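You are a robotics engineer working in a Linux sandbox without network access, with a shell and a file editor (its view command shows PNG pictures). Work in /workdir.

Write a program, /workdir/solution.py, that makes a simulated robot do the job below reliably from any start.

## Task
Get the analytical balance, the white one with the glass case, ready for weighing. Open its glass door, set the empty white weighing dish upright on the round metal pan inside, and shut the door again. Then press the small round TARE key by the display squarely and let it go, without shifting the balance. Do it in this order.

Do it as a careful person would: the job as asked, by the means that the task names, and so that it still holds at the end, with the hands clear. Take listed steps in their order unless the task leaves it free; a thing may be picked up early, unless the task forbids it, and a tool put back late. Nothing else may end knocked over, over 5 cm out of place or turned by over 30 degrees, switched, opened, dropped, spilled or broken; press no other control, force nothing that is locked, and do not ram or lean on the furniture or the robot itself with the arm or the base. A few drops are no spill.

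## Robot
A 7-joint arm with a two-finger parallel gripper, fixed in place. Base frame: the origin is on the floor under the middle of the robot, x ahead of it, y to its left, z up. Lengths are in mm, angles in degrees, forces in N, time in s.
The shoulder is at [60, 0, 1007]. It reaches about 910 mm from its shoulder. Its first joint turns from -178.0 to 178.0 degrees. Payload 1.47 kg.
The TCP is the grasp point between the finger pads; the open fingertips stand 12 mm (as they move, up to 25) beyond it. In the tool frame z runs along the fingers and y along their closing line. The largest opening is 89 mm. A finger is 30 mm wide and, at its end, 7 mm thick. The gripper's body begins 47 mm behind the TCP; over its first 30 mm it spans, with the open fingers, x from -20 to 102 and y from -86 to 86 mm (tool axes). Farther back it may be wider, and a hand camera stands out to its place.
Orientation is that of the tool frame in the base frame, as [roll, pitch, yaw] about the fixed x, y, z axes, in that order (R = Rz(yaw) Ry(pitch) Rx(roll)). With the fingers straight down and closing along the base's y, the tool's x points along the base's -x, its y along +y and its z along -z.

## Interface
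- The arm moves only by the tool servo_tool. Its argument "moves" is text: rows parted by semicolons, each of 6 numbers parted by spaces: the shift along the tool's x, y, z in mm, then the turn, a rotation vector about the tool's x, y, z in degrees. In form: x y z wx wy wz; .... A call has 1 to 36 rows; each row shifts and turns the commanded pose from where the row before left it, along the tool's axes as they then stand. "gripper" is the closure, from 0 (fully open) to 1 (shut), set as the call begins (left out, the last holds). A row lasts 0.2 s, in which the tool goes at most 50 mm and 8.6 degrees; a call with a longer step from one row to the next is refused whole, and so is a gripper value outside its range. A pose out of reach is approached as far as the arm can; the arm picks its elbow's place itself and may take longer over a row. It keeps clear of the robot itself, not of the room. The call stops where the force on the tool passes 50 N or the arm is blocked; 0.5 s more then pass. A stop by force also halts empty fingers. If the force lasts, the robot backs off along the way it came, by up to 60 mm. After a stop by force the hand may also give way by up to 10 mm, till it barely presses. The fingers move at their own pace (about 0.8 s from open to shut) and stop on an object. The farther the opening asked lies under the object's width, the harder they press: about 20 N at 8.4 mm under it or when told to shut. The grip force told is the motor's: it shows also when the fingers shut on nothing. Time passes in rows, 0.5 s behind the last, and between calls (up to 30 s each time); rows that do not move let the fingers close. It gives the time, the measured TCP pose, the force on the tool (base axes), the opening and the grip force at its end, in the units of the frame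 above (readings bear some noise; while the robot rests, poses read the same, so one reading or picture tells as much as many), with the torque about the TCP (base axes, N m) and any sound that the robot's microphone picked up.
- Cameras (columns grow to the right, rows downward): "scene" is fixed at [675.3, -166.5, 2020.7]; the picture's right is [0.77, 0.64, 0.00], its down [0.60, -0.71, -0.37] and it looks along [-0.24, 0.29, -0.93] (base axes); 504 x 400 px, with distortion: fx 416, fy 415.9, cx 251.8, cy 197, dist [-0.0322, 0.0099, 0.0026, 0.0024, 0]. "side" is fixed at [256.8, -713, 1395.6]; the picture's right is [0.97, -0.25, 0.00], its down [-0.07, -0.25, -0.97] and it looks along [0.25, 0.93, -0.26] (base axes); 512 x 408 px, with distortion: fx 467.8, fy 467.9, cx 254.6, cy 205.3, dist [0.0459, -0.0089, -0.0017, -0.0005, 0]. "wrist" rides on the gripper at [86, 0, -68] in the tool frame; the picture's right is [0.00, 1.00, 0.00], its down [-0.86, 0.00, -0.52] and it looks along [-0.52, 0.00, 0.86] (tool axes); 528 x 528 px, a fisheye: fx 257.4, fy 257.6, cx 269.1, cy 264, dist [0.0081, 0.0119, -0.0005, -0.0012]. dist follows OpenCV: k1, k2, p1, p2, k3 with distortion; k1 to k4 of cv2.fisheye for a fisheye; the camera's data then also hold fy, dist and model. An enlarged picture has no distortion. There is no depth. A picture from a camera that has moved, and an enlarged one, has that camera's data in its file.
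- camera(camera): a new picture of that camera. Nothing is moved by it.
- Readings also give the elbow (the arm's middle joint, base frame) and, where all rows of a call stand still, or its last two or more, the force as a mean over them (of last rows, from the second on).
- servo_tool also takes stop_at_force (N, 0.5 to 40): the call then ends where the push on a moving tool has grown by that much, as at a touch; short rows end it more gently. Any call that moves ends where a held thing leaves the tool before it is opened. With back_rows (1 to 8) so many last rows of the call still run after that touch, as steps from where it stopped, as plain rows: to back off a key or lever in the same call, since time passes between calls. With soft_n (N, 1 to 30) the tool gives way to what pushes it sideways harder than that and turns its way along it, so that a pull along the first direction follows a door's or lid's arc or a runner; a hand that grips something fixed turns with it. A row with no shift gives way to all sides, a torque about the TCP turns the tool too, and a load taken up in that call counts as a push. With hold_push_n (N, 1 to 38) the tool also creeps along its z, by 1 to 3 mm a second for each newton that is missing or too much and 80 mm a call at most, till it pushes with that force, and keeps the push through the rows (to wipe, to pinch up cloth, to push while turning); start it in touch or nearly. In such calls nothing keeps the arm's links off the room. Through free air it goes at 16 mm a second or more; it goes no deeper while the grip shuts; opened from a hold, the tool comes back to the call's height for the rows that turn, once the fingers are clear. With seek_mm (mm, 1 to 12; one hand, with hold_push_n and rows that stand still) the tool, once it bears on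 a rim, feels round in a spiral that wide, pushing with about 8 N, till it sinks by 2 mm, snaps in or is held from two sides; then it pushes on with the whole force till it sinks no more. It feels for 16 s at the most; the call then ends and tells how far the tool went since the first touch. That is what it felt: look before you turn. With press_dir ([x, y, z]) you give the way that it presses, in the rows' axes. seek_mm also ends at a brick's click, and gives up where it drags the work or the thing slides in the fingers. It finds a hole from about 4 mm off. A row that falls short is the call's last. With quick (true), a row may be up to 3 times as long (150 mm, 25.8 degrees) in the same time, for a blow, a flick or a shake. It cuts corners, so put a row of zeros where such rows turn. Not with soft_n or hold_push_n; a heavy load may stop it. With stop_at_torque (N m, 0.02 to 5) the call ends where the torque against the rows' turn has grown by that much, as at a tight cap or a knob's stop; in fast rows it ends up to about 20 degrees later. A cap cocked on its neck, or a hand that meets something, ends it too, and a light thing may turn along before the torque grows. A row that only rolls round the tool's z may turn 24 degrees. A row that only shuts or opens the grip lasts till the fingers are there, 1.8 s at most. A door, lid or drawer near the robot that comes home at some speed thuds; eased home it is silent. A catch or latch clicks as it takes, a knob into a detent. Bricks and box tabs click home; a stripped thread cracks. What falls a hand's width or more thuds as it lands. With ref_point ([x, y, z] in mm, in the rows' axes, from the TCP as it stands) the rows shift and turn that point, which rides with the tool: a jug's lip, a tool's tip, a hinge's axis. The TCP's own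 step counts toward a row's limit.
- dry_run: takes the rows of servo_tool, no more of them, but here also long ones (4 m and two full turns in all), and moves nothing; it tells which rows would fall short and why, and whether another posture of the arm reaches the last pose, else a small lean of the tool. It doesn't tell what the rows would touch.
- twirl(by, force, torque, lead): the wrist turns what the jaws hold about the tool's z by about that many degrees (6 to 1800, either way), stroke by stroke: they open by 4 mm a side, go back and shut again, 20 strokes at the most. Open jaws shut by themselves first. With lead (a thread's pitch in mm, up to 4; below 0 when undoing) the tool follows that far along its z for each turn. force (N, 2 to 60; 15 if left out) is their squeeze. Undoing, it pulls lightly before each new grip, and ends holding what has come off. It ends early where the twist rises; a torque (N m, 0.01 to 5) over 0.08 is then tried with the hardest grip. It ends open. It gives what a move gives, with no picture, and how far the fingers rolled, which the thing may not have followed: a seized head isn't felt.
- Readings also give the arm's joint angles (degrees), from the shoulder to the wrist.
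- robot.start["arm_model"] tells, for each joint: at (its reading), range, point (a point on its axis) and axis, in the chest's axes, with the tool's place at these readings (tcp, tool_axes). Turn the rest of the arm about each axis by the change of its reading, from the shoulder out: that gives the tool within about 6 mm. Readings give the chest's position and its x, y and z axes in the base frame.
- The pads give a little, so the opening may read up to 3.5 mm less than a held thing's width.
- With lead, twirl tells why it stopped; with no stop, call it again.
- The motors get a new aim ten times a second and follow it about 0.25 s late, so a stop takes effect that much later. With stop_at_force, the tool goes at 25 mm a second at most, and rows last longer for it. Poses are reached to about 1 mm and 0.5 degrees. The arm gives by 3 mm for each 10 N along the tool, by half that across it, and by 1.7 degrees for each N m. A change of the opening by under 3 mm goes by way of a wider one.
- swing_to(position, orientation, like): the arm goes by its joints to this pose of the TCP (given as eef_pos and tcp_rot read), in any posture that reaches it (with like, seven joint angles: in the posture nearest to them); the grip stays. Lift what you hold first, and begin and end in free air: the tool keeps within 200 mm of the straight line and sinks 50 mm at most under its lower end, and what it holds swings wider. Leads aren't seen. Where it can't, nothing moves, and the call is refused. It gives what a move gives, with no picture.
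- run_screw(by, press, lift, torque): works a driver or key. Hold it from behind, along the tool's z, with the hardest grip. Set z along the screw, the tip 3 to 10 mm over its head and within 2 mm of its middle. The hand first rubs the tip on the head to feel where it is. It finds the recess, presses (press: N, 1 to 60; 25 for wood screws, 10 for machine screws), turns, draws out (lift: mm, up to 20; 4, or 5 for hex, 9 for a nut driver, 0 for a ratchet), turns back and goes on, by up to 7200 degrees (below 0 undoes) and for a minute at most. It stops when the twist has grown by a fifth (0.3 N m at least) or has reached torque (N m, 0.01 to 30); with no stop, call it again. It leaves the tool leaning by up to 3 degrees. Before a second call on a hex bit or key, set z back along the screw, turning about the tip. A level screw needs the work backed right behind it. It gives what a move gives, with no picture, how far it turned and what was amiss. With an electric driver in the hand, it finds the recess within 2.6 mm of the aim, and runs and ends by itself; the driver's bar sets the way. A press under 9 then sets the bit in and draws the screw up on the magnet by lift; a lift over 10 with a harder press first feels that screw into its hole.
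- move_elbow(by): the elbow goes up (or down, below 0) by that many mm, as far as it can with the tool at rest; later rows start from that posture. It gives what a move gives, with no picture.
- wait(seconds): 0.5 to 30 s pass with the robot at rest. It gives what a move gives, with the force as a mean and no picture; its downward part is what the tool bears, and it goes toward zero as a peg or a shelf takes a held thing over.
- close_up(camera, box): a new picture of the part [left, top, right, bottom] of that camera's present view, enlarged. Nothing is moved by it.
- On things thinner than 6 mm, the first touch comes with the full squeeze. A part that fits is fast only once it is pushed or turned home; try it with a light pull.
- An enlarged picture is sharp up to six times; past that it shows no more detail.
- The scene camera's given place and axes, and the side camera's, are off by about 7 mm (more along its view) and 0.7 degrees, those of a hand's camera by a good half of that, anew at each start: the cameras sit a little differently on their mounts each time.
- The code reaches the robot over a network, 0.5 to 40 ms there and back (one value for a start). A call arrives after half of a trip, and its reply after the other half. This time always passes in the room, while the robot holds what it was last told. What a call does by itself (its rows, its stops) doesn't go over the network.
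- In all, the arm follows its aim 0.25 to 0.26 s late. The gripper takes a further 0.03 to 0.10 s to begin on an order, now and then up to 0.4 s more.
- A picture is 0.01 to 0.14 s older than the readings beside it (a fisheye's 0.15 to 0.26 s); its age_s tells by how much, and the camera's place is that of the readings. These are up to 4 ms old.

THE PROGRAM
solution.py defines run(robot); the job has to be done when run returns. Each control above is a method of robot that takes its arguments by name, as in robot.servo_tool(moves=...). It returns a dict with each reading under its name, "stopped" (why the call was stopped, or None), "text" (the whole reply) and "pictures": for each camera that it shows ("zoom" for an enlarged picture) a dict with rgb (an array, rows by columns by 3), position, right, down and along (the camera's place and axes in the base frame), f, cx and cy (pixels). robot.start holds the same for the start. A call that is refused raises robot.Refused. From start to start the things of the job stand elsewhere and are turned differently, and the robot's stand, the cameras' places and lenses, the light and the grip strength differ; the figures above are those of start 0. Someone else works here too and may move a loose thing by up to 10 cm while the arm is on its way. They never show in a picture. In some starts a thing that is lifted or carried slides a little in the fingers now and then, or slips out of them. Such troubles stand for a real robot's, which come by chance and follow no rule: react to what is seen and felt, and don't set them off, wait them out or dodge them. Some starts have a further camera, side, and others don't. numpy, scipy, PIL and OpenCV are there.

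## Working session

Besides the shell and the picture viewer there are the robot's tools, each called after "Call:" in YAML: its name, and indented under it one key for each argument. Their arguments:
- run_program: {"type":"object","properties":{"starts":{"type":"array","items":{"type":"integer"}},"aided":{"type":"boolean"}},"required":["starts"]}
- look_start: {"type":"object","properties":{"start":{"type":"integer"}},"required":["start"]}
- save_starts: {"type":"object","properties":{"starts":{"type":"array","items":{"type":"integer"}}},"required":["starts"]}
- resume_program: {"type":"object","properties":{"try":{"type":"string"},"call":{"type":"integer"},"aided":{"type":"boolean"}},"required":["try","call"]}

Start 0 reads:
t: 0.0
eef_pos: [323.3, 221.0, 1323.3]
tcp_rot: [180.0, 0.0, 180.0]
force: [0.3, -1.6, 0.3]
moment: [0.01, 0.03, 0.01]
opening: 88.8
gripper_force: 0.2
joint angles: [40.3, -2.2, -0.2, 55.1, 0.0, 127.1, -139.9]
elbow: [91.1, 28.3, 1302.8]
chest position: [0.1, 0.2, 1007.0]
chest axes: [[1.0, -0.0002, 0.0], [0.0002, 1.0, 0.0], [0.0, 0.0, 1.0]]
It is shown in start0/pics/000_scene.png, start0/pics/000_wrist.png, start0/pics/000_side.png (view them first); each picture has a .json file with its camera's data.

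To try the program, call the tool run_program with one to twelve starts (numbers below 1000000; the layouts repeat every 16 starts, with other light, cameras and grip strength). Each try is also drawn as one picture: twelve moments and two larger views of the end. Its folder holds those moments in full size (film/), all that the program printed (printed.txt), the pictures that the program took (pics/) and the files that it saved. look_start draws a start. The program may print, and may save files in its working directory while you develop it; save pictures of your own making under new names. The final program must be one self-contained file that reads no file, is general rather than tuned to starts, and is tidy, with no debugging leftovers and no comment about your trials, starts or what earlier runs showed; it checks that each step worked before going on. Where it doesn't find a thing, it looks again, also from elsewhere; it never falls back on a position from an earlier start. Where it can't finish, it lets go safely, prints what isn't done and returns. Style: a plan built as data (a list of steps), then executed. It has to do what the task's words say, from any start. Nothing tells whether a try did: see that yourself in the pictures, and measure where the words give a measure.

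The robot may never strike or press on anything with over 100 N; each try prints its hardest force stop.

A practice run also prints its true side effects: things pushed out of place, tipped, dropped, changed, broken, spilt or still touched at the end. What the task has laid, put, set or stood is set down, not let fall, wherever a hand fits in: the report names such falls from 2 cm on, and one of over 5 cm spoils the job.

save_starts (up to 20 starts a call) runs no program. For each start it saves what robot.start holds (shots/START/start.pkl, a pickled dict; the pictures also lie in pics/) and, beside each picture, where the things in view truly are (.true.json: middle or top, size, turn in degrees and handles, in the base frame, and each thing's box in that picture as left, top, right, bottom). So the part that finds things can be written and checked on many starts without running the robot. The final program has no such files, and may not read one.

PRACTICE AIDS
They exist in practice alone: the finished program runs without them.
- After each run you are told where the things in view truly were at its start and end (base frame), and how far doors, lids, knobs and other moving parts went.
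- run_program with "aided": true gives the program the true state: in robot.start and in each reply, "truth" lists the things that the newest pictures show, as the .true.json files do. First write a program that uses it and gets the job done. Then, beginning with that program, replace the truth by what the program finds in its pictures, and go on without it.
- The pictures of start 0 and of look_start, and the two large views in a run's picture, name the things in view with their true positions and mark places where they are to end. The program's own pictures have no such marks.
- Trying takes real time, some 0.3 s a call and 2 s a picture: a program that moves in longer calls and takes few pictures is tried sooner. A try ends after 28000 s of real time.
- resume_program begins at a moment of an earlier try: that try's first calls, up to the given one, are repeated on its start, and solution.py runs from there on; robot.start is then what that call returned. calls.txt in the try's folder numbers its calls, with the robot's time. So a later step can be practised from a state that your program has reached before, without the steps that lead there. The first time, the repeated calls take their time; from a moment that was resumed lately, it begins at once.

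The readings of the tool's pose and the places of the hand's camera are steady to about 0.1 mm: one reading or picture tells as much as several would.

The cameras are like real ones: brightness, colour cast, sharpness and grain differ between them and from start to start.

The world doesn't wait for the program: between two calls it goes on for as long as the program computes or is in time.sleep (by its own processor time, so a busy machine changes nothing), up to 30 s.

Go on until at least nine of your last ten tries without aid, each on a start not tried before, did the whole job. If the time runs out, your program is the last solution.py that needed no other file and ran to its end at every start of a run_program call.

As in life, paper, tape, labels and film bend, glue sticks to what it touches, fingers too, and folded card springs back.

```bash
cd /workdir; ls -laR . | head -50; cat start0/pics/*.json; nproc; python3 -c "import cv2,numpy,scipy;print(cv2.__version__,numpy.__version__,scipy.__version__)"; pip list 2>/dev/null
```

```text
.:
total 16
drwxr-xr-x  4 agent agent 4096 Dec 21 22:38 .
drwxr-xr-x 22 root  root  4096 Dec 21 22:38 ..
drwxr-xr-x  2 agent agent 4096 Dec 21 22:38 pics
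drwxr-xr-x  3 agent agent 4096 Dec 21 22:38 start0

./pics:
total 8
drwxr-xr-x 2 agent agent 4096 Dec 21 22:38 .
drwxr-xr-x 4 agent agent 4096 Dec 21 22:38 ..

./start0:
total 12
drwxr-xr-x 3 agent agent 4096 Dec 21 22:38 .
drwxr-xr-x 4 agent agent 4096 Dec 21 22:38 ..
drwxr-xr-x 2 agent agent 4096 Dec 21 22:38 pics

./start0/pics:
total 876
drwxr-xr-x 2 agent agent   4096 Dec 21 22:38 .
drwxr-xr-x 3 agent agent   4096 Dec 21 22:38 ..
-rw-r--r-- 1 agent agent    272 Jan  1  1970 000_scene.json
-rw-r--r-- 1 agent agent 256616 Jan  1  1970 000_scene.png
-rw-r--r-- 1 agent agent    275 Jan  1  1970 000_side.json
-rw-r--r-- 1 agent agent 276657 Jan  1  1970 000_side.png
-rw-r--r-- 1 agent agent    267 Jan  1  1970 000_wrist.json
-rw-r--r-- 1 agent agent 337593 Jan  1  1970 000_wrist.png
{"position": [675.3, -166.5, 2020.7], "right": [0.765, 0.644, 0.0], "down": [0.5976, -0.7098, -0.3729], "along": [-0.2402, 0.2853, -0.9279], "f": 416.0, "cx": 251.8, "cy": 197.0, "fy": 415.9, "dist": [-0.0322, 0.0099, 0.0026, 0.0024, 0], "model": "radial", "age_s": 0.027}{"position": [256.8, -713.0, 1395.6], "right": [0.967, -0.2547, 0.0], "down": [-0.0662, -0.2512, -0.9657], "along": [0.246, 0.9338, -0.2598], "f": 467.8, "cx": 254.6, "cy": 205.3, "fy": 467.9, "dist": [0.0459, -0.0089, -0.0017, -0.0005, 0], "model": "radial", "age_s": 0.028}{"position": [236.3, 221.9, 1392.6], "right": [0.0012, 1.0, 0.0009], "down": [0.8551, -0.0014, 0.5186], "along": [0.5186, 0.0, -0.8551], "f": 257.4, "cx": 269.1, "cy": 264.0, "fy": 257.6, "dist": [0.0081, 0.0119, -0.0005, -0.0012], "model": "fisheye", "age_s": 0.171}2
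4.12.0 2.3.5 1.16.1
```

View /workdir/start0/pics/000_scene.png

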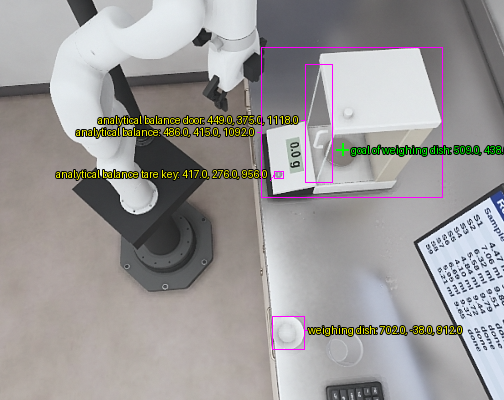

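View /workdir/start0/pics/000_wrist.png

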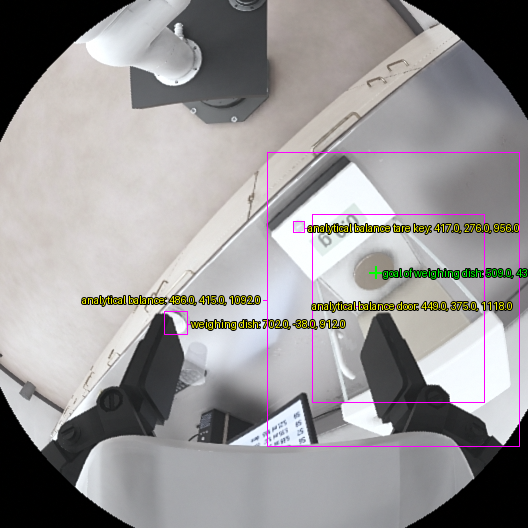

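View /workdir/start0/pics/000_side.png

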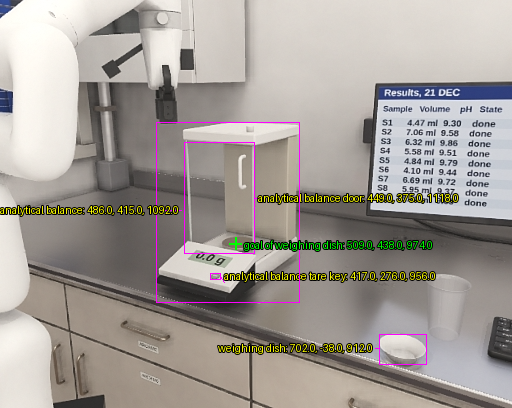

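Call:
save_starts:
  starts: [0,1,2,3,4,5,6,7,8,9,10,11,12,13,14,15]

```text
shots/0: start.pkl, pics/000_scene.true.json, pics/000_wrist.true.json, pics/000_side.true.json
shots/1: start.pkl, pics/000_scene.true.json, pics/000_wrist.true.json, pics/000_side.true.json
shots/2: start.pkl, pics/000_scene.true.json, pics/000_wrist.true.json, pics/000_side.true.json
shots/3: start.pkl, pics/000_scene.true.json, pics/000_wrist.true.json, pics/000_side.true.json
shots/4: start.pkl, pics/000_scene.true.json, pics/000_wrist.true.json, pics/000_side.true.json
shots/5: start.pkl, pics/000_scene.true.json, pics/000_wrist.true.json, pics/000_side.true.json
shots/6: start.pkl, pics/000_scene.true.json, pics/000_wrist.true.json, pics/000_side.true.json
shots/7: start.pkl, pics/000_scene.true.json, pics/000_wrist.true.json, pics/000_side.true.json
shots/8: start.pkl, pics/000_scene.true.json, pics/000_wrist.true.json, pics/000_side.true.json
shots/9: start.pkl, pics/000_scene.true.json, pics/000_wrist.true.json, pics/000_side.true.json
shots/10: start.pkl, pics/000_scene.true.json, pics/000_wrist.true.json, pics/000_side.true.json
shots/11: start.pkl, pics/000_scene.true.json, pics/000_wrist.true.json, pics/000_side.true.json
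shots/12: start.pkl, pics/000_scene.true.json, pics/000_wrist.true.json, pics/000_side.true.json
shots/13: start.pkl, pics/000_scene.true.json, pics/000_wrist.true.json, pics/000_side.true.json
shots/14: start.pkl, pics/000_scene.true.json, pics/000_wrist.true.json, pics/000_side.true.json
shots/15: start.pkl, pics/000_scene.true.json, pics/000_wrist.true.json, pics/000_side.true.json
```

```bash
cd /workdir; ls -R shots | head -40; cat shots/0/pics/*.true.json
```

```text
shots:
0
1
10
11
12
13
14
15
2
3
4
5
6
7
8
9

shots/0:
pics
start.pkl

shots/0/pics:
000_scene.json
000_scene.png
000_scene.true.json
000_side.json
000_side.png
000_side.true.json
000_wrist.json
000_wrist.png
000_wrist.true.json

shots/1:
pics
start.pkl

shots/1/pics:
000_scene.json
000_scene.png
{"time_s": 0.0, "things": [{"name": "analytical balance door", "centre": [449.0, 375.0, 1118.0], "handles": [[485.0, 308.0, 1185.0]], "moves": "turns", "axis": [0.0, 0.0, -1.0], "pivot": [378.0, 443.0, 0.0], "now": 0.0, "shut_open": [0.0, 100.0], "box": [305, 64, 332, 182]}, {"name": "weighing dish", "centre": [702.0, -38.0, 912.0], "size": [80.0, 76.0, 24.0], "yaw": -33.0, "tilt": 0, "foot_top_z": [900.0, 924.0], "box": [272, 316, 304, 349]}, {"name": "analytical balance pan", "top": [509.0, 438.0, 974.0], "size": [84.0, 84.0], "yaw": 45.0}, {"name": "analytical balance tare key", "centre": [417.0, 276.0, 956.0], "handles": [[417.0, 275.0, 958.0]], "moves": "slides", "axis": [0.21, 0.21, -0.96], "now": -0.0, "shut_open": [0.0, 2.0], "box": [274, 171, 283, 178]}, {"name": "analytical balance", "centre": [486.0, 415.0, 1092.0], "size": [365.0, 204.0, 385.0], "yaw": 45.0, "tilt": 0, "foot_top_z": [900.0, 1285.0], "box": [261, 47, 442, 197]}]}{"time_s": 0.0, "things": [{"name": "analytical balance door", "centre":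 [449.0, 375.0, 1118.0], "handles": [[485.0, 308.0, 1185.0]], "moves": "turns", "axis": [0.0, 0.0, -1.0], "pivot": [378.0, 443.0, 0.0], "now": 0.0, "shut_open": [0.0, 100.0], "box": [184, 142, 254, 253]}, {"name": "weighing dish", "centre": [702.0, -38.0, 912.0], "size": [80.0, 76.0, 24.0], "yaw": -33.0, "tilt": 0, "foot_top_z": [900.0, 924.0], "box": [379, 334, 426, 364]}, {"name": "analytical balance pan", "top": [509.0, 438.0, 974.0], "size": [84.0, 84.0], "yaw": 45.0}, {"name": "analytical balance tare key", "centre": [417.0, 276.0, 956.0], "handles": [[417.0, 275.0, 958.0]], "moves": "slides", "axis": [0.21, 0.21, -0.96], "now": -0.0, "shut_open": [0.0, 2.0], "box": [210, 273, 220, 279]}, {"name": "analytical balance", "centre": [486.0, 415.0, 1092.0], "size": [365.0, 204.0, 385.0], "yaw": 45.0, "tilt": 0, "foot_top_z": [900.0, 1285.0], "box": [156, 122, 299, 302]}]}{"time_s": 0.0, "things": [{"name": "analytical balance door", "centre": [449.0, 375.0, 1118.0], "handles": [[485.0, 308.0, 1185.0]], "moves": "turns", "axis": [0.0, 0.0, -1.0], "pivot": [378.0, 443.0, 0.0], "now": 0.0, "shut_open": [0.0, 100.0], "box": [312, 214, 484, 402]}, {"name": "weighing dish", "centre": [702.0, -38.0, 912.0], "size": [80.0, 76.0, 24.0], "yaw": -33.0, "tilt": 0, "foot_top_z": [900.0, 924.0], "box": [164, 311, 187, 334]}, {"name": "analytical balance pan", "top": [509.0, 438.0, 974.0], "size": [84.0, 84.0], "yaw": 45.0}, {"name": "analytical balance tare key", "centre": [417.0, 276.0, 956.0], "handles": [[417.0, 275.0, 958.0]], "moves": "slides", "axis": [0.21, 0.21, -0.96], "now": -0.0, "shut_open": [0.0, 2.0], "box": [293, 221, 304, 232]}, {"name": "analytical balance", "centre": [486.0, 415.0, 1092.0], "size": [365.0, 204.0, 385.0], "yaw": 45.0, "tilt": 0, "foot_top_z": [900.0,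 1285.0], "box": [267, 152, 519, 446]}]}
```

```bash
cd /workdir; cat > show_truth.py <<'E'
import json,pickle,sys,glob,numpy as np
for s in map(int,sys.argv[1:]):
    st=pickle.load(open(f'shots/{s}/start.pkl','rb'))
    T={}
    for f in glob.glob(f'shots/{s}/pics/*.true.json'):
        for t in json.load(open(f))['things']: T[t['name']]=t
    print('==',s,st['eef_pos'],st['tcp_rot'],list(st['pictures']), [ (k,v['rgb'].shape) for k,v in st['pictures'].items()])
    for k,t in T.items():
        print('   ',{a:b for a,b in t.items() if a not in('box','moves')})
E
python3 show_truth.py $(seq 0 15); python3 -c "
import pickle
st=pickle.load(open('shots/0/start.pkl','rb'))
for k,v in st.items():
    if k=='pictures':
        for c,p in v.items(): print(c,{a:b for a,b in p.items() if a!='rgb'})
    else: print(k,repr(v))
"
```

```text
== 0 [323.3, 221.0, 1323.3] [180.0, 0.0, 180.0] ['scene', 'wrist', 'side'] [('scene', (400, 504, 3)), ('wrist', (528, 528, 3)), ('side', (408, 512, 3))]
    {'name': 'analytical balance door', 'centre': [449.0, 375.0, 1118.0], 'handles': [[485.0, 308.0, 1185.0]], 'axis': [0.0, 0.0, -1.0], 'pivot': [378.0, 443.0, 0.0], 'now': 0.0, 'shut_open': [0.0, 100.0]}
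    {'name': 'weighing dish', 'centre': [702.0, -38.0, 912.0], 'size': [80.0, 76.0, 24.0], 'yaw': -33.0, 'tilt': 0, 'foot_top_z': [900.0, 924.0]}
    {'name': 'analytical balance pan', 'top': [509.0, 438.0, 974.0], 'size': [84.0, 84.0], 'yaw': 45.0}
    {'name': 'analytical balance tare key', 'centre': [417.0, 276.0, 956.0], 'handles': [[417.0, 275.0, 958.0]], 'axis': [0.21, 0.21, -0.96], 'now': -0.0, 'shut_open': [0.0, 2.0]}
    {'name': 'analytical balance', 'centre': [486.0, 415.0, 1092.0], 'size': [365.0, 204.0, 385.0], 'yaw': 45.0, 'tilt': 0, 'foot_top_z': [900.0, 1285.0]}
== 1 [319.5, -21.1, 1323.4] [180.0, 0.1, 179.9] ['scene', 'wrist', 'side'] [('scene', (400, 504, 3)), ('wrist', (528, 528, 3)), ('side', (408, 512, 3))]
    {'name': 'analytical balance door', 'centre': [520.0, 304.0, 1118.0], 'handles': [[556.0, 237.0, 1185.0]], 'axis': [0.0, 0.0, -1.0], 'pivot': [449.0, 373.0, 0.0], 'now': 0.0, 'shut_open': [0.0, 100.0]}
    {'name': 'weighing dish', 'centre': [735.0, 37.0, 912.0], 'size': [80.0, 76.0, 24.0], 'yaw': -90.0, 'tilt': 0, 'foot_top_z': [900.0, 924.0]}
    {'name': 'analytical balance pan', 'top': [580.0, 368.0, 974.0], 'size': [84.0, 84.0], 'yaw': 45.0}
    {'name': 'analytical balance tare key', 'centre': [488.0, 205.0, 956.0], 'handles': [[487.0, 204.0, 958.0]], 'axis': [0.21, 0.21, -0.96], 'now': -0.0, 'shut_open': [0.0, 2.0]}
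== 2 [193.7, 340.1, 1323.3] [-180.0, 0.0, -180.0] ['scene', 'wrist', 'side'] [('scene', (400, 504, 3)), ('wrist', (528, 528, 3)), ('side', (408, 512, 3))]
    {'name': 'analytical balance door', 'centre': [152.0, 583.0, 1118.0], 'handles': [[225.0, 561.0, 1185.0]], 'axis': [0.0, 0.0, -1.0], 'pivot': [54.0, 581.0, 0.0], 'now': 0.0, 'shut_open': [0.0, 100.0]}
    {'name': 'weighing dish', 'centre': [417.0, 515.0, 912.0], 'size': [80.0, 76.0, 24.0], 'yaw': 162.0, 'tilt': 0, 'foot_top_z': [900.0, 924.0]}
    {'name': 'analytical balance pan', 'top': [150.0, 670.0, 974.0], 'size': [84.0, 84.0], 'yaw': 90.0}
    {'name': 'analytical balance tare key', 'centre': [200.0, 490.0, 956.0], 'handles': [[200.0, 489.0, 958.0]], 'axis': [0.0, 0.3, -0.96], 'now': -0.0, 'shut_open': [0.0, 2.0]}
== 3 [309.5, 84.0, 1323.7] [-180.0, 0.0, 180.0] ['scene', 'wrist', 'side'] [('scene', (400, 504, 3)), ('wrist', (528, 528, 3)), ('side', (408, 512, 3))]
    {'name': 'analytical balance door', 'centre': [532.0, 98.0, 1118.0], 'handles': [[511.0, 25.0, 1185.0]], 'axis': [0.0, 0.0, -1.0], 'pivot': [531.0, 196.0, 0.0], 'now': 0.0, 'shut_open': [0.0, 100.0]}
    {'name': 'weighing dish', 'centre': [605.0, -67.0, 912.0], 'size': [80.0, 76.0, 24.0], 'yaw': -94.0, 'tilt': 0, 'foot_top_z': [900.0, 924.0]}
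    {'name': 'analytical balance pan', 'top': [620.0, 100.0, 974.0], 'size': [84.0, 84.0], 'yaw': 0.0}
    {'name': 'analytical balance tare key', 'centre': [440.0, 50.0, 956.0], 'handles': [[439.0, 50.0, 958.0]], 'axis': [0.3, 0.0, -0.96], 'now': -0.0, 'shut_open': [0.0, 2.0]}
    {'name': 'analytical balance', 'centre': [588.0, 100.0, 1092.0], 'size': [365.0, 204.0, 385.0], 'yaw': 0.0, 'tilt': 0, 'foot_top_z': [900.0, 1285.0]}
== 4 [132.0, -292.0, 1323.7] [180.0, 0.0, -180.0] ['scene', 'wrist', 'side'] [('scene', (400, 504, 3)), ('wrist', (528, 528, 3)), ('side', (408, 512, 3))]
    {'name': 'analytical balance door', 'centre': [582.0, -152.0, 1118.0], 'handles': [[561.0, -225.0, 1185.0]], 'axis': [0.0, 0.0, -1.0], 'pivot': [581.0, -54.0, 0.0], 'now': 0.0, 'shut_open': [0.0, 100.0]}
    {'name': 'weighing dish', 'centre': [581.0, -397.0, 912.0], 'size': [80.0, 76.0, 24.0], 'yaw': -37.0, 'tilt': 0, 'foot_top_z': [900.0, 924.0]}
    {'name': 'analytical balance pan', 'top': [670.0, -150.0, 974.0], 'size': [84.0, 84.0], 'yaw': 0.0}
    {'name': 'analytical balance tare key', 'centre': [490.0, -200.0, 956.0], 'handles': [[489.0, -200.0, 958.0]], 'axis': [0.3, 0.0, -0.96], 'now': -0.0, 'shut_open': [0.0, 2.0]}
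== 5 [182.6, -263.1, 1323.6] [-180.0, 0.0, -180.0] ['scene', 'wrist', 'side'] [('scene', (400, 504, 3)), ('wrist', (528, 528, 3)), ('side', (408, 512, 3))]
    {'name': 'analytical balance door', 'centre': [532.0, -202.0, 1118.0], 'handles': [[511.0, -275.0, 1185.0]], 'axis': [0.0, 0.0, -1.0], 'pivot': [531.0, -104.0, 0.0], 'now': 0.0, 'shut_open': [0.0, 100.0]}
    {'name': 'weighing dish', 'centre': [450.0, -570.0, 912.0], 'size': [80.0, 76.0, 24.0], 'yaw': -29.0, 'tilt': 0, 'foot_top_z': [900.0, 924.0]}
    {'name': 'analytical balance pan', 'top': [620.0, -200.0, 974.0], 'size': [84.0, 84.0], 'yaw': 0.0}
    {'name': 'analytical balance tare key', 'centre': [440.0, -250.0, 956.0], 'handles': [[439.0, -250.0, 958.0]], 'axis': [0.3, 0.0, -0.96], 'now': -0.0, 'shut_open': [0.0, 2.0]}
== 6 [352.6, 170.1, 1323.5] [180.0, 0.0, -180.0] ['scene', 'wrist', 'side'] [('scene', (400, 504, 3)), ('wrist', (528, 528, 3)), ('side', (408, 512, 3))]
    {'name': 'analytical balance door', 'centre': [449.0, 233.0, 1118.0], 'handles': [[485.0, 167.0, 1185.0]], 'axis': [0.0, 0.0, -1.0], 'pivot': [378.0, 302.0, 0.0], 'now': 0.0, 'shut_open': [0.0, 100.0]}
    {'name': 'weighing dish', 'centre': [618.0, 66.0, 912.0], 'size': [80.0, 76.0, 24.0], 'yaw': -68.0, 'tilt': 0, 'foot_top_z': [900.0, 924.0]}
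    {'name': 'analytical balance pan', 'top': [509.0, 297.0, 974.0], 'size': [84.0, 84.0], 'yaw': 45.0}
    {'name': 'analytical balance tare key', 'centre': [417.0, 134.0, 956.0], 'handles': [[417.0, 134.0, 958.0]], 'axis': [0.21, 0.21, -0.96], 'now': -0.0, 'shut_open': [0.0, 2.0]}
    {'name': 'analytical balance', 'centre': [486.0, 274.0, 1092.0], 'size': [365.0, 204.0, 385.0], 'yaw': 45.0, 'tilt': 0, 'foot_top_z': [900.0, 1285.0]}
    {'name': 'analytical balance weighing pan', 'centre': [509.0, 297.0, 970.0], 'axis': [0.0, 0.0, -1.0], 'now': -0.0, 'shut_open': [0.0, 1.0]}
== 7 [295.3, 123.6, 1323.5] [-180.0, 0.1, -180.0] ['scene', 'wrist', 'side'] [('scene', (400, 504, 3)), ('wrist', (528, 528, 3)), ('side', (408, 512, 3))]
    {'name': 'analytical balance door', 'centre': [449.0, 304.0, 1118.0], 'handles': [[485.0, 238.0, 1185.0]], 'axis': [0.0, 0.0, -1.0], 'pivot': [378.0, 373.0, 0.0], 'now': 0.0, 'shut_open': [0.0, 100.0]}
    {'name': 'weighing dish', 'centre': [712.0, 127.0, 912.0], 'size': [80.0, 76.0, 24.0], 'yaw': -130.0, 'tilt': 0, 'foot_top_z': [900.0, 924.0]}
    {'name': 'analytical balance pan', 'top': [509.0, 368.0, 974.0], 'size': [84.0, 84.0], 'yaw': 45.0}
    {'name': 'analytical balance tare key', 'centre': [417.0, 205.0, 956.0], 'handles': [[417.0, 205.0, 958.0]], 'axis': [0.21, 0.21, -0.96], 'now': -0.0, 'shut_open': [0.0, 2.0]}
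    {'name': 'analytical balance', 'centre': [486.0, 345.0, 1092.0], 'size': [365.0, 204.0, 385.0], 'yaw': 45.0, 'tilt': 0, 'foot_top_z': [900.0, 1285.0]}
== 8 [224.1, -228.9, 1323.4] [-180.0, 0.0, -180.0] ['scene', 'wrist', 'side'] [('scene', (400, 504, 3)), ('wrist', (528, 528, 3)), ('side', (408, 512, 3))]
    {'name': 'analytical balance door', 'centre': [582.0, -52.0, 1118.0], 'handles': [[561.0, -125.0, 1185.0]], 'axis': [0.0, 0.0, -1.0], 'pivot': [581.0, 46.0, 0.0], 'now': 0.0, 'shut_open': [0.0, 100.0]}
    {'name': 'weighing dish', 'centre': [498.0, -226.0, 912.0], 'size': [80.0, 76.0, 24.0], 'yaw': 74.0, 'tilt': 0, 'foot_top_z': [900.0, 924.0]}
    {'name': 'analytical balance pan', 'top': [670.0, -50.0, 974.0], 'size': [84.0, 84.0], 'yaw': 0.0}
    {'name': 'analytical balance tare key', 'centre': [490.0, -100.0, 956.0], 'handles': [[489.0, -100.0, 958.0]], 'axis': [0.3, 0.0, -0.96], 'now': -0.0, 'shut_open': [0.0, 2.0]}
== 9 [290.1, -135.7, 1323.7] [-180.0, 0.0, -180.0] ['scene', 'wrist', 'side'] [('scene', (400, 504, 3)), ('wrist', (528, 528, 3)), ('side', (408, 512, 3))]
    {'name': 'analytical balance door', 'centre': [520.0, 233.0, 1118.0], 'handles': [[556.0, 167.0, 1185.0]], 'axis': [0.0, 0.0, -1.0], 'pivot': [449.0, 302.0, 0.0], 'now': 0.0, 'shut_open': [0.0, 100.0]}
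    {'name': 'weighing dish', 'centre': [690.0, 18.0, 912.0], 'size': [80.0, 76.0, 24.0], 'yaw': -24.0, 'tilt': 0, 'foot_top_z': [900.0, 924.0]}
    {'name': 'analytical balance pan', 'top': [580.0, 297.0, 974.0], 'size': [84.0, 84.0], 'yaw': 45.0}
    {'name': 'analytical balance tare key', 'centre': [488.0, 134.0, 956.0], 'handles': [[487.0, 134.0, 958.0]], 'axis': [0.21, 0.21, -0.96], 'now': -0.0, 'shut_open': [0.0, 2.0]}
== 10 [284.4, -147.7, 1323.8] [180.0, 0.0, -180.0] ['scene', 'wrist', 'side'] [('scene', (400, 504, 3)), ('wrist', (528, 528, 3)), ('side', (408, 512, 3))]
    {'name': 'analytical balance door', 'centre': [520.0, 233.0, 1118.0], 'handles': [[556.0, 167.0, 1185.0]], 'axis': [0.0, 0.0, -1.0], 'pivot': [449.0, 302.0, 0.0], 'now': 0.0, 'shut_open': [0.0, 100.0]}
    {'name': 'weighing dish', 'centre': [740.0, 64.0, 912.0], 'size': [80.0, 76.0, 24.0], 'yaw': 1.0, 'tilt': 0, 'foot_top_z': [900.0, 924.0]}
    {'name': 'analytical balance pan', 'top': [580.0, 297.0, 974.0], 'size': [84.0, 84.0], 'yaw': 45.0}
    {'name': 'analytical balance tare key', 'centre': [488.0, 134.0, 956.0], 'handles': [[487.0, 134.0, 958.0]], 'axis': [0.21, 0.21, -0.96], 'now': -0.0, 'shut_open': [0.0, 2.0]}
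== 11 [322.4, 50.4, 1229.5] [179.9, 0.1, 180.0] ['scene', 'wrist', 'side'] [('scene', (400, 504, 3)), ('wrist', (528, 528, 3)), ('side', (408, 512, 3))]
    {'name': 'analytical balance door', 'centre': [152.0, 582.0, 1118.0], 'handles': [[225.0, 561.0, 1185.0]], 'axis': [0.0, 0.0, -1.0], 'pivot': [54.0, 581.0, 0.0], 'now': 0.0, 'shut_open': [0.0, 100.0]}
    {'name': 'weighing dish', 'centre': [388.0, 503.0, 912.0], 'size': [80.0, 76.0, 24.0], 'yaw': 176.0, 'tilt': 0, 'foot_top_z': [900.0, 924.0]}
    {'name': 'analytical balance pan', 'top': [150.0, 670.0, 974.0], 'size': [84.0, 84.0], 'yaw': 90.0}
    {'name': 'analytical balance tare key', 'centre': [200.0, 490.0, 956.0], 'handles': [[200.0, 489.0, 958.0]], 'axis': [0.0, 0.3, -0.96], 'now': -0.0, 'shut_open': [0.0, 2.0]}
== 12 [120.8, 296.8, 1323.7] [180.0, 0.0, -180.0] ['scene', 'wrist', 'side'] [('scene', (400, 504, 3)), ('wrist', (528, 528, 3)), ('side', (408, 512, 3))]
    {'name': 'analytical balance door', 'centre': [202.0, 532.0, 1118.0], 'handles': [[275.0, 511.0, 1185.0]], 'axis': [0.0, 0.0, -1.0], 'pivot': [104.0, 531.0, 0.0], 'now': 0.0, 'shut_open': [0.0, 100.0]}
    {'name': 'weighing dish', 'centre': [392.0, 530.0, 912.0], 'size': [80.0, 76.0, 24.0], 'yaw': -29.0, 'tilt': 0, 'foot_top_z': [900.0, 924.0]}
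    {'name': 'analytical balance pan', 'top': [200.0, 620.0, 974.0], 'size': [84.0, 84.0], 'yaw': 90.0}
    {'name': 'analytical balance tare key', 'centre': [250.0, 440.0, 956.0], 'handles': [[250.0, 439.0, 958.0]], 'axis': [0.0, 0.3, -0.96], 'now': -0.0, 'shut_open': [0.0, 2.0]}
== 13 [209.5, 242.3, 1323.3] [-179.9, 0.2, -179.9] ['scene', 'wrist', 'side'] [('scene', (400, 504, 3)), ('wrist', (528, 528, 3)), ('side', (408, 512, 3))]
    {'name': 'analytical balance door', 'centre': [202.0, 533.0, 1118.0], 'handles': [[275.0, 511.0, 1185.0]], 'axis': [0.0, 0.0, -1.0], 'pivot': [104.0, 531.0, 0.0], 'now': 0.0, 'shut_open': [0.0, 100.0]}
    {'name': 'weighing dish', 'centre': [463.0, 437.0, 912.0], 'size': [80.0, 76.0, 24.0], 'yaw': -132.0, 'tilt': 0, 'foot_top_z': [900.0, 924.0]}
    {'name': 'analytical balance pan', 'top': [200.0, 620.0, 974.0], 'size': [84.0, 84.0], 'yaw': 90.0}
    {'name': 'analytical balance tare key', 'centre': [250.0, 440.0, 956.0], 'handles': [[250.0, 439.0, 958.0]], 'axis': [0.0, 0.3, -0.96], 'now': -0.0, 'shut_open': [0.0, 2.0]}
== 14 [299.8, -112.3, 1323.5] [-180.0, 0.0, -180.0] ['scene', 'wrist', 'side'] [('scene', (400, 504, 3)), ('wrist', (528, 528, 3)), ('side', (408, 512, 3))]
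    {'name': 'analytical balance door', 'centre': [555.0, 269.0, 1118.0], 'handles': [[591.0, 202.0, 1185.0]], 'axis': [0.0, 0.0, -1.0], 'pivot': [484.0, 337.0, 0.0], 'now': 0.0, 'shut_open': [0.0, 100.0]}
    {'name': 'weighing dish', 'centre': [639.0, 27.0, 912.0], 'size': [80.0, 76.0, 24.0], 'yaw': 50.0, 'tilt': 0, 'foot_top_z': [900.0, 924.0]}
    {'name': 'analytical balance pan', 'top': [615.0, 332.0, 974.0], 'size': [84.0, 84.0], 'yaw': 45.0}
    {'name': 'analytical balance tare key', 'centre': [523.0, 170.0, 956.0], 'handles': [[523.0, 169.0, 958.0]], 'axis': [0.21, 0.21, -0.96], 'now': -0.0, 'shut_open': [0.0, 2.0]}
== 15 [320.2, 15.5, 1323.7] [180.0, 0.0, 179.9] ['scene', 'wrist', 'side'] [('scene', (400, 504, 3)), ('wrist', (528, 528, 3)), ('side', (408, 512, 3))]
    {'name': 'analytical balance door', 'centre': [520.0, 304.0, 1118.0], 'handles': [[556.0, 237.0, 1185.0]], 'axis': [0.0, 0.0, -1.0], 'pivot': [449.0, 373.0, 0.0], 'now': 0.0, 'shut_open': [0.0, 100.0]}
    {'name': 'weighing dish', 'centre': [656.0, 147.0, 912.0], 'size': [80.0, 76.0, 24.0], 'yaw': -17.0, 'tilt': 0, 'foot_top_z': [900.0, 924.0]}
    {'name': 'analytical balance pan', 'top': [580.0, 368.0, 974.0], 'size': [84.0, 84.0], 'yaw': 45.0}
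    {'name': 'analytical balance tare key', 'centre': [488.0, 205.0, 956.0], 'handles': [[487.0, 204.0, 958.0]], 'axis': [0.21, 0.21, -0.96], 'now': -0.0, 'shut_open': [0.0, 2.0]}
stopped None
text 't: 0.0\neef_pos: [323.3, 221.0, 1323.3]\ntcp_rot: [180.0, 0.0, 180.0]\nforce: [0.3, -1.6, 0.3]\nmoment: [0.01, 0.03, 0.01]\nopening: 88.8\ngripper_force: 0.2\njoint angles: [40.3, -2.2, -0.2, 55.1, 0.0, 127.1, -139.9]\nelbow: [91.1, 28.3, 1302.8]\nchest position: [0.1, 0.2, 1007.0]\nchest axes: [[1.0, -0.0002, 0.0], [0.0002, 1.0, 0.0], [0.0, 0.0, 1.0]]'
t 0.0
eef_pos [323.3, 221.0, 1323.3]
tcp_rot [180.0, 0.0, 180.0]
force [0.3, -1.6, 0.3]
moment [0.01, 0.03, 0.01]
opening 88.8
gripper_force 0.2
joint angles [40.3, -2.2, -0.2, 55.1, 0.0, 127.1, -139.9]
elbow [91.1, 28.3, 1302.8]
chest position [0.1, 0.2, 1007.0]
chest axes [[1.0, -0.0002, 0.0], [0.0002, 1.0, 0.0], [0.0, 0.0, 1.0]]
scene {'position': array([ 675.3, -166.5, 2020.7]), 'right': array([0.765, 0.644, 0.   ]), 'down': array([ 0.5976, -0.7098, -0.3729]), 'along': array([-0.2402,  0.2853, -0.9279]), 'f': 416.0, 'cx': 251.8, 'cy': 197.0, 'fy': 415.9, 'dist': array([-0.0322,  0.0099,  0.0026,  0.0024,  0.    ]), 'model': 'radial', 'age_s': 0.027}
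wrist {'position': array([ 236.3,  221.9, 1392.6]), 'right': array([1.2e-03, 1.0e+00, 9.0e-04]), 'down': array([ 0.8551, -0.0014,  0.5186]), 'along': array([ 0.5186,  0.    , -0.8551]), 'f': 257.4, 'cx': 269.1, 'cy': 264.0, 'fy': 257.6, 'dist': array([ 0.0081,  0.0119, -0.0005, -0.0012]), 'model': 'fisheye', 'age_s': 0.171}
side {'position': array([ 256.8, -713. , 1395.6]), 'right': array([ 0.967 , -0.2547,  0.    ]), 'down': array([-0.0662, -0.2512, -0.9657]), 'along': array([ 0.246 ,  0.9338, -0.2598]), 'f': 467.8, 'cx': 254.6, 'cy': 205.3, 'fy': 467.9, 'dist': array([ 0.0459, -0.0089, -0.0017, -0.0005,  0.    ]), 'model': 'radial', 'age_s': 0.028}
arm_model {'at': [40.29, -2.2, -0.23, 55.1, -0.02, 127.1, -139.94], 'range': [[-175.0, 175.0], [-116.0, 118.0], [-175.0, 175.0], [-3.0, 181.0], [-175.0, 175.0], [-95.0, 178.0], [-175.0, 175.0]], 'point': [[60.0, 0.0, 0.0], [60.0, 0.0, 0.0], [51.4, -7.3, 292.8], [91.6, 26.5, 294.8], [264.9, 172.2, 563.2], [264.9, 172.2, 563.2], [323.1, 221.1, 466.2]], 'axis': [[0.0, 0.0, 1.0], [-0.6467, 0.7627, 0.0], [-0.0292, -0.0248, 0.9993], [-0.6436, 0.7654, 0.0002], [0.6105, 0.5132, 0.6032], [-0.6434, 0.7655, -0.0001], [0.0001, 0.0, -1.0]], 'slides': [False, False, False, False, False, False, False], 'tcp': [323.1, 221.1, 316.4], 'tool_axes': [[-1.0, 0.0002, -0.0001], [0.0002, 1.0, 0.0], [0.0001, 0.0, -1.0]]}
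```

```bash
cd /workdir; mkdir -p my; cat > mont.py <<'E'
import sys,cv2,numpy as np
def mont(ims,cols,cell=None,labels=None):
    if cell is None: cell=(max(i.shape[1] for i in ims),max(i.shape[0] for i in ims))
    rows=(len(ims)+cols-1)//cols
    M=np.zeros((rows*cell[1],cols*cell[0],3),np.uint8)
    for k,im in enumerate(ims):
        s=min(cell[0]/im.shape[1],cell[1]/im.shape[0])
        im=cv2.resize(im,(int(im.shape[1]*s),int(im.shape[0]*s)),interpolation=cv2.INTER_AREA if s<1 else cv2.INTER_CUBIC)
        r,c=divmod(k,cols)
        M[r*cell[1]:r*cell[1]+im.shape[0],c*cell[0]:c*cell[0]+im.shape[1]]=im
        if labels: cv2.putText(M,str(labels[k]),(c*cell[0]+4,r*cell[1]+18),0,0.6,(0,0,255),2)
    return M
if __name__=='__main__':
    out,cols,w,h=sys.argv[1],*map(int,sys.argv[2:5])
    fs=sys.argv[5:]
    cv2.imwrite(out,mont([cv2.imread(f) for f in fs],cols,(w,h),[f.split('/')[1]+' '+f.split('/')[-1][:-4] if '/' in f else f for f in fs]))
E
python3 mont.py my/scene_a.png 3 560 440 $(for i in 0 1 2 3 4 5 6 7; do echo shots/$i/pics/000_scene.png; done)
python3 mont.py my/scene_b.png 3 560 440 $(for i in 8 9 10 11 12 13 14 15; do echo shots/$i/pics/000_scene.png; done)
```

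```text
(no output)
```

View /workdir/my/scene_a.png

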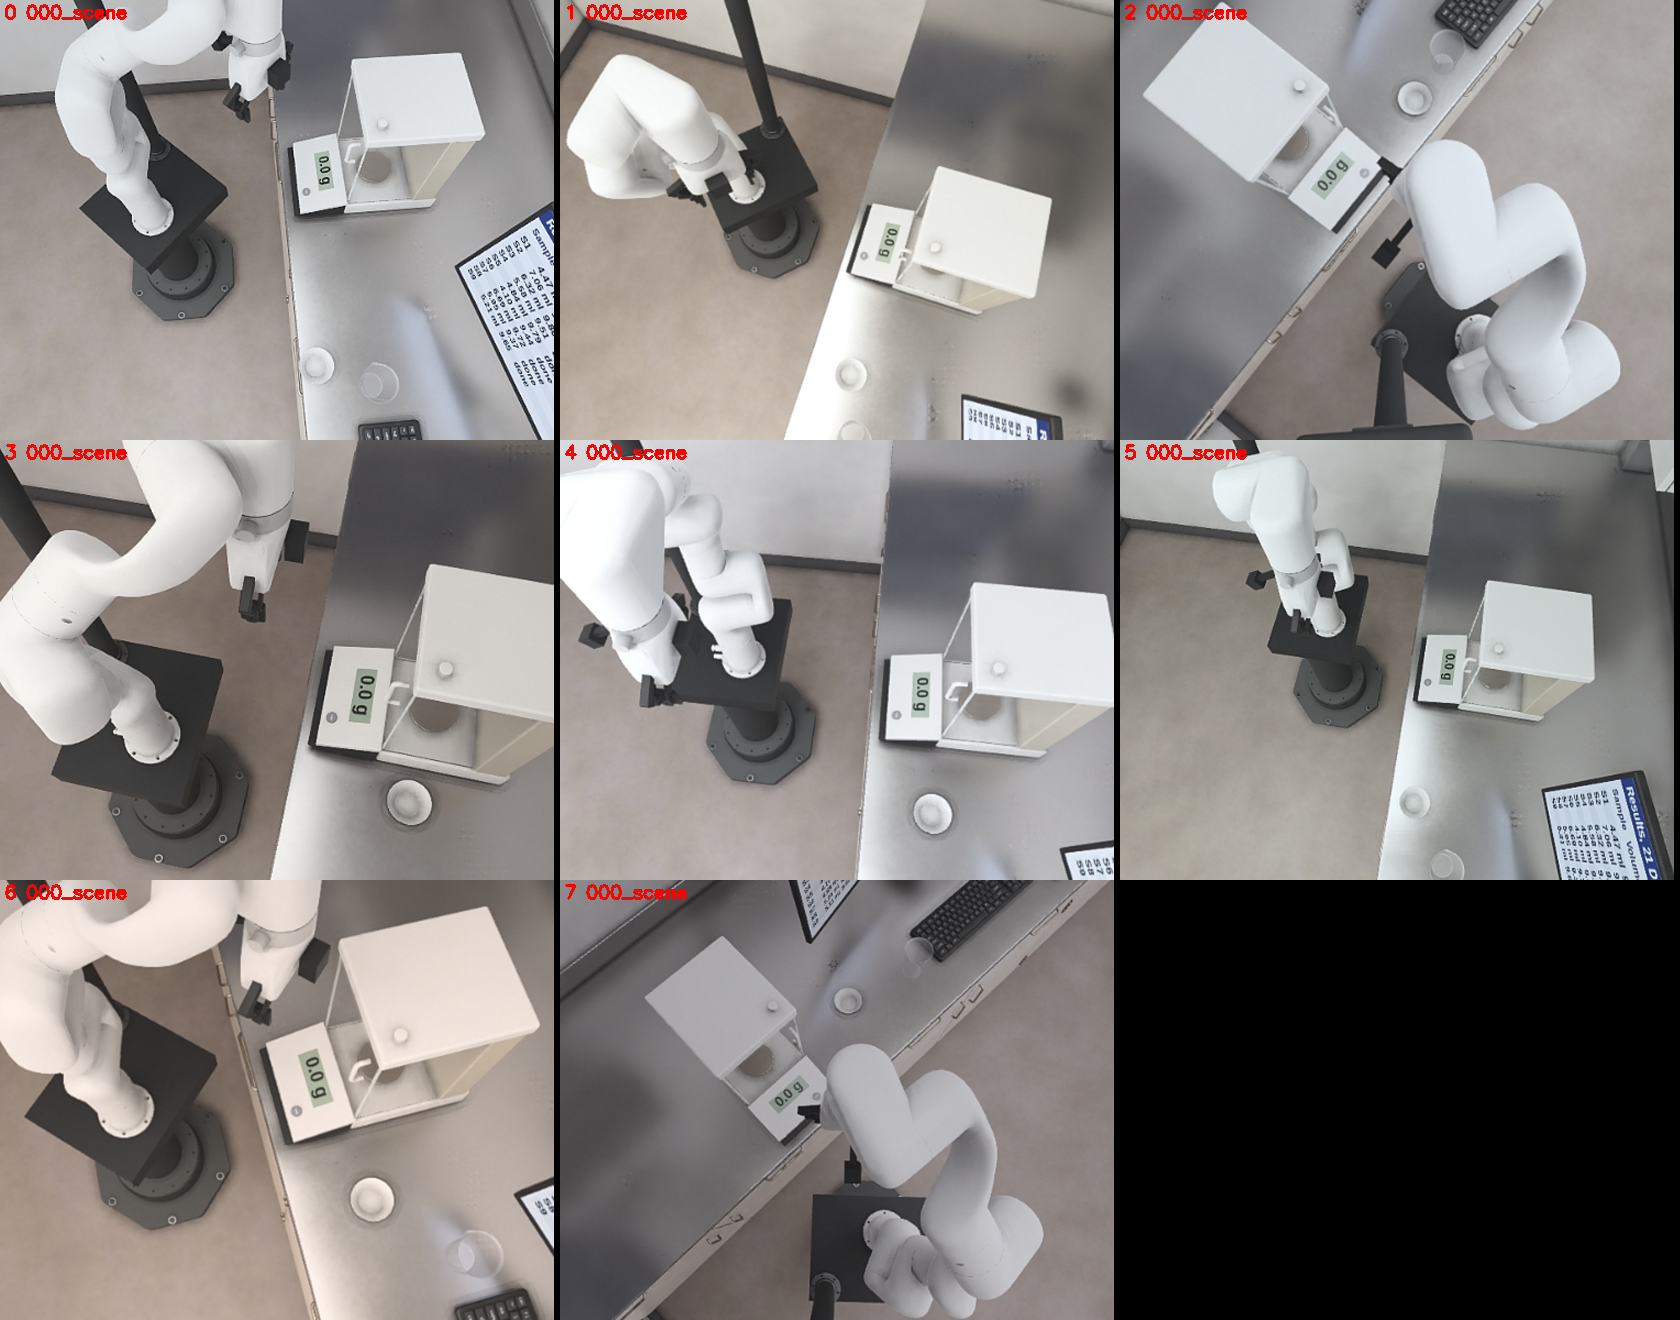

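View /workdir/my/scene_b.png

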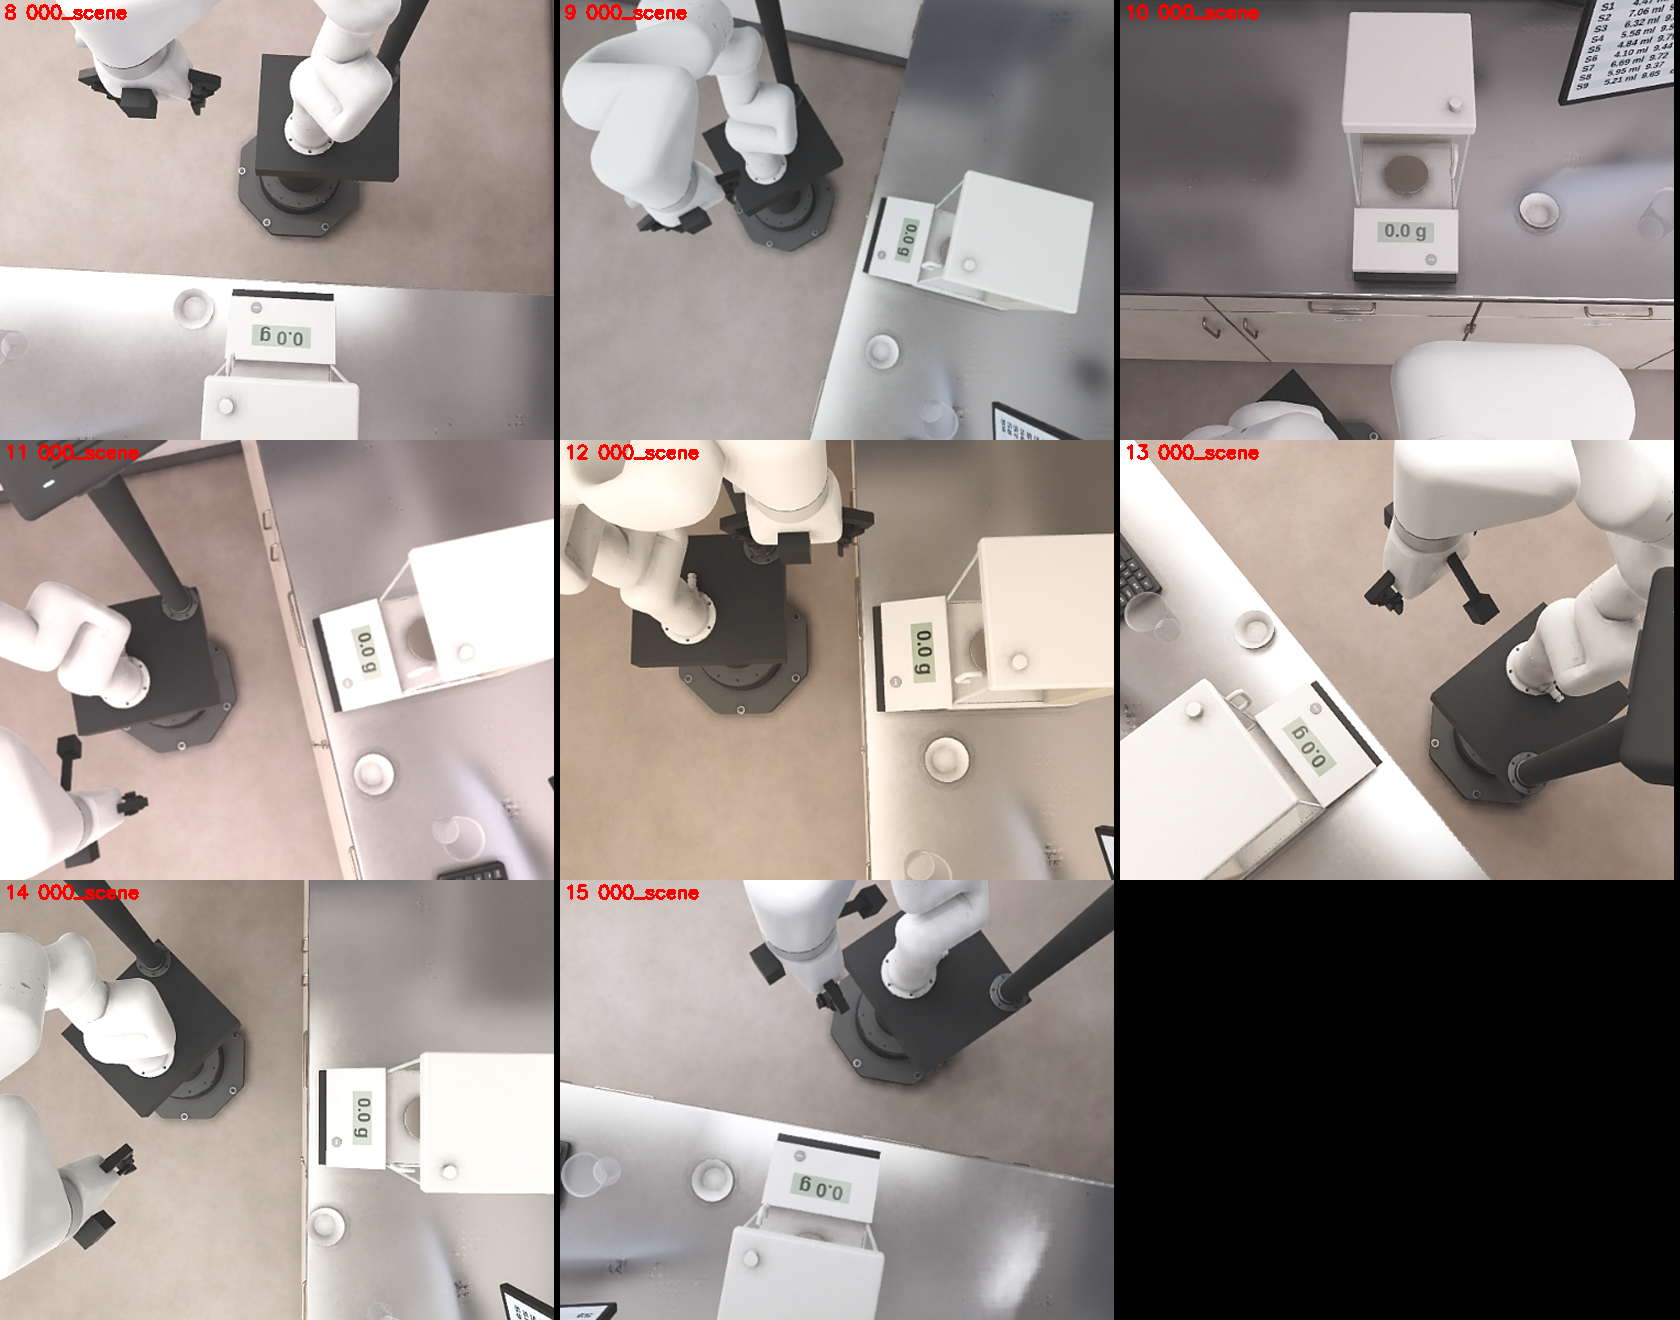

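```bash
cd /workdir; python3 mont.py my/side_a.png 4 460 366 $(for i in $(seq 0 15); do echo shots/$i/pics/000_side.png; done)
python3 mont.py my/wrist_a.png 4 400 400 $(for i in $(seq 0 15); do echo shots/$i/pics/000_wrist.png; done)
python3 - <<'E'
import pickle,numpy as np
for s in range(16):
    st=pickle.load(open(f'shots/{s}/start.pkl','rb'))
    print(s, st['joint angles'], st['chest position'], [(c,np.round(p['position']),p['f']) for c,p in st['pictures'].items()])
E
```

```text
0 [40.3, -2.2, -0.2, 55.1, 0.0, 127.1, -139.9] [0.1, 0.2, 1007.0] [('scene', array([ 675., -166., 2021.]), 416.0), ('wrist', array([ 236.,  222., 1393.]), 257.4), ('side', array([ 257., -713., 1396.]), 467.8)]
1 [102.3, -40.5, -33.5, 65.9, -37.3, 143.5, -135.9] [-0.1, 0.1, 1006.9] [('scene', array([ 680.,   28., 2038.]), 378.8), ('wrist', array([ 232.,  -20., 1393.]), 257.4), ('side', array([ 772., -631., 1537.]), 400.1)]
2 [61.9, 3.3, 7.4, 48.3, -0.5, 128.4, -111.1] [-0.0, 0.0, 1007.0] [('scene', array([ 115.,  344., 2020.]), 423.6), ('wrist', array([ 108.,  341., 1392.]), 257.4), ('side', array([ 779., -185., 1324.]), 446.0)]
3 [72.6, -22.8, -29.0, 69.9, -14.0, 129.4, -143.4] [0.0, 0.0, 1007.1] [('scene', array([ 426., -296., 1935.]), 503.0), ('wrist', array([ 223.,   85., 1393.]), 257.4), ('side', array([ 288., -776., 1304.]), 443.2)]
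4 [-71.7, -11.1, -3.3, 64.7, -0.8, 126.4, 104.7] [0.1, 0.1, 1007.1] [('scene', array([ 401., -560., 1943.]), 414.8), ('wrist', array([  45., -292., 1392.]), 257.4), ('side', array([ -387., -1048.,  1421.]), 541.9)]
5 [-63.2, -13.0, -1.2, 66.5, -0.4, 126.5, 115.4] [-0.0, -0.2, 1007.0] [('scene', array([ 412., -630., 2017.]), 361.5), ('wrist', array([  96., -264., 1392.]), 257.4), ('side', array([ -412., -1223.,  1391.]), 541.9)]
6 [30.0, -3.4, 0.2, 56.4, 0.0, 126.9, -149.8] [0.1, -0.1, 1007.2] [('scene', array([ 523., -149., 1983.]), 519.5), ('wrist', array([ 266.,  169., 1393.]), 257.4), ('side', array([ -261., -1319.,  1496.]), 541.9)]
7 [69.0, -20.1, -23.5, 70.0, -10.1, 128.1, -139.5] [0.0, -0.1, 1007.1] [('scene', array([ 177.,  156., 2006.]), 372.3), ('wrist', array([ 209.,  123., 1393.]), 257.4), ('side', array([-218.,  640., 1429.]), 492.3)]
8 [-48.5, -14.6, -3.9, 67.9, -1.2, 126.7, 127.0] [-0.0, 0.0, 1007.0] [('scene', array([ 490.,  -64., 2001.]), 490.9), ('wrist', array([ 137., -229., 1392.]), 257.4), ('side', array([  183., -1568.,  1700.]), 541.9)]
9 [-37.2, -17.1, 4.1, 70.1, 1.5, 127.0, 147.6] [-0.1, -0.0, 1007.0] [('scene', array([ 526.,   -8., 2023.]), 392.2), ('wrist', array([ 204., -135., 1392.]), 257.4), ('side', array([ 219., -711., 1345.]), 480.3)]
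10 [-33.2, -16.8, -0.1, 69.9, 0.0, 127.0, 146.7] [0.1, -0.0, 1006.8] [('scene', array([ 181., -107., 1958.]), 507.1), ('wrist', array([ 197., -148., 1393.]), 257.4), ('side', array([1021., -538., 1353.]), 387.0)]
11 [55.0, -35.6, -22.6, 99.9, -14.0, 112.9, -149.2] [0.1, 0.0, 1006.9] [('scene', array([ 289.,  313., 2032.]), 496.5), ('wrist', array([ 235.,   49., 1299.]), 257.4), ('side', array([1050.,  387., 1352.]), 400.4)]
12 [76.9, -10.6, 1.1, 64.2, 0.3, 126.5, -101.8] [0.1, 0.0, 1007.1] [('scene', array([ 380.,  346., 2003.]), 519.5), ('wrist', array([  35.,  297., 1392.]), 257.4), ('side', array([1065., -417., 1379.]), 541.9)]
13 [62.8, -14.2, -2.9, 67.6, -1.1, 126.5, -120.7] [0.1, -0.0, 1006.9] [('scene', array([   6.,  466., 1994.]), 519.5), ('wrist', array([ 123.,  241., 1392.]), 257.4), ('side', array([ 839., -214., 1321.]), 426.4)]
14 [-38.0, -17.7, 7.7, 70.4, 3.0, 127.1, 151.2] [0.0, -0.1, 1007.0] [('scene', array([ 396.,  137., 2002.]), 457.5), ('wrist', array([ 214., -112., 1393.]), 257.4), ('side', array([ 150., -606., 1378.]), 457.9)]
15 [86.7, -31.5, -35.7, 68.7, -25.5, 134.9, -143.4] [-0.0, 0.0, 1007.0] [('scene', array([ 410.,  204., 2016.]), 519.5), ('wrist', array([ 232.,   15., 1393.]), 257.4), ('side', array([  -97., -1716.,  1873.]), 541.9)]
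```

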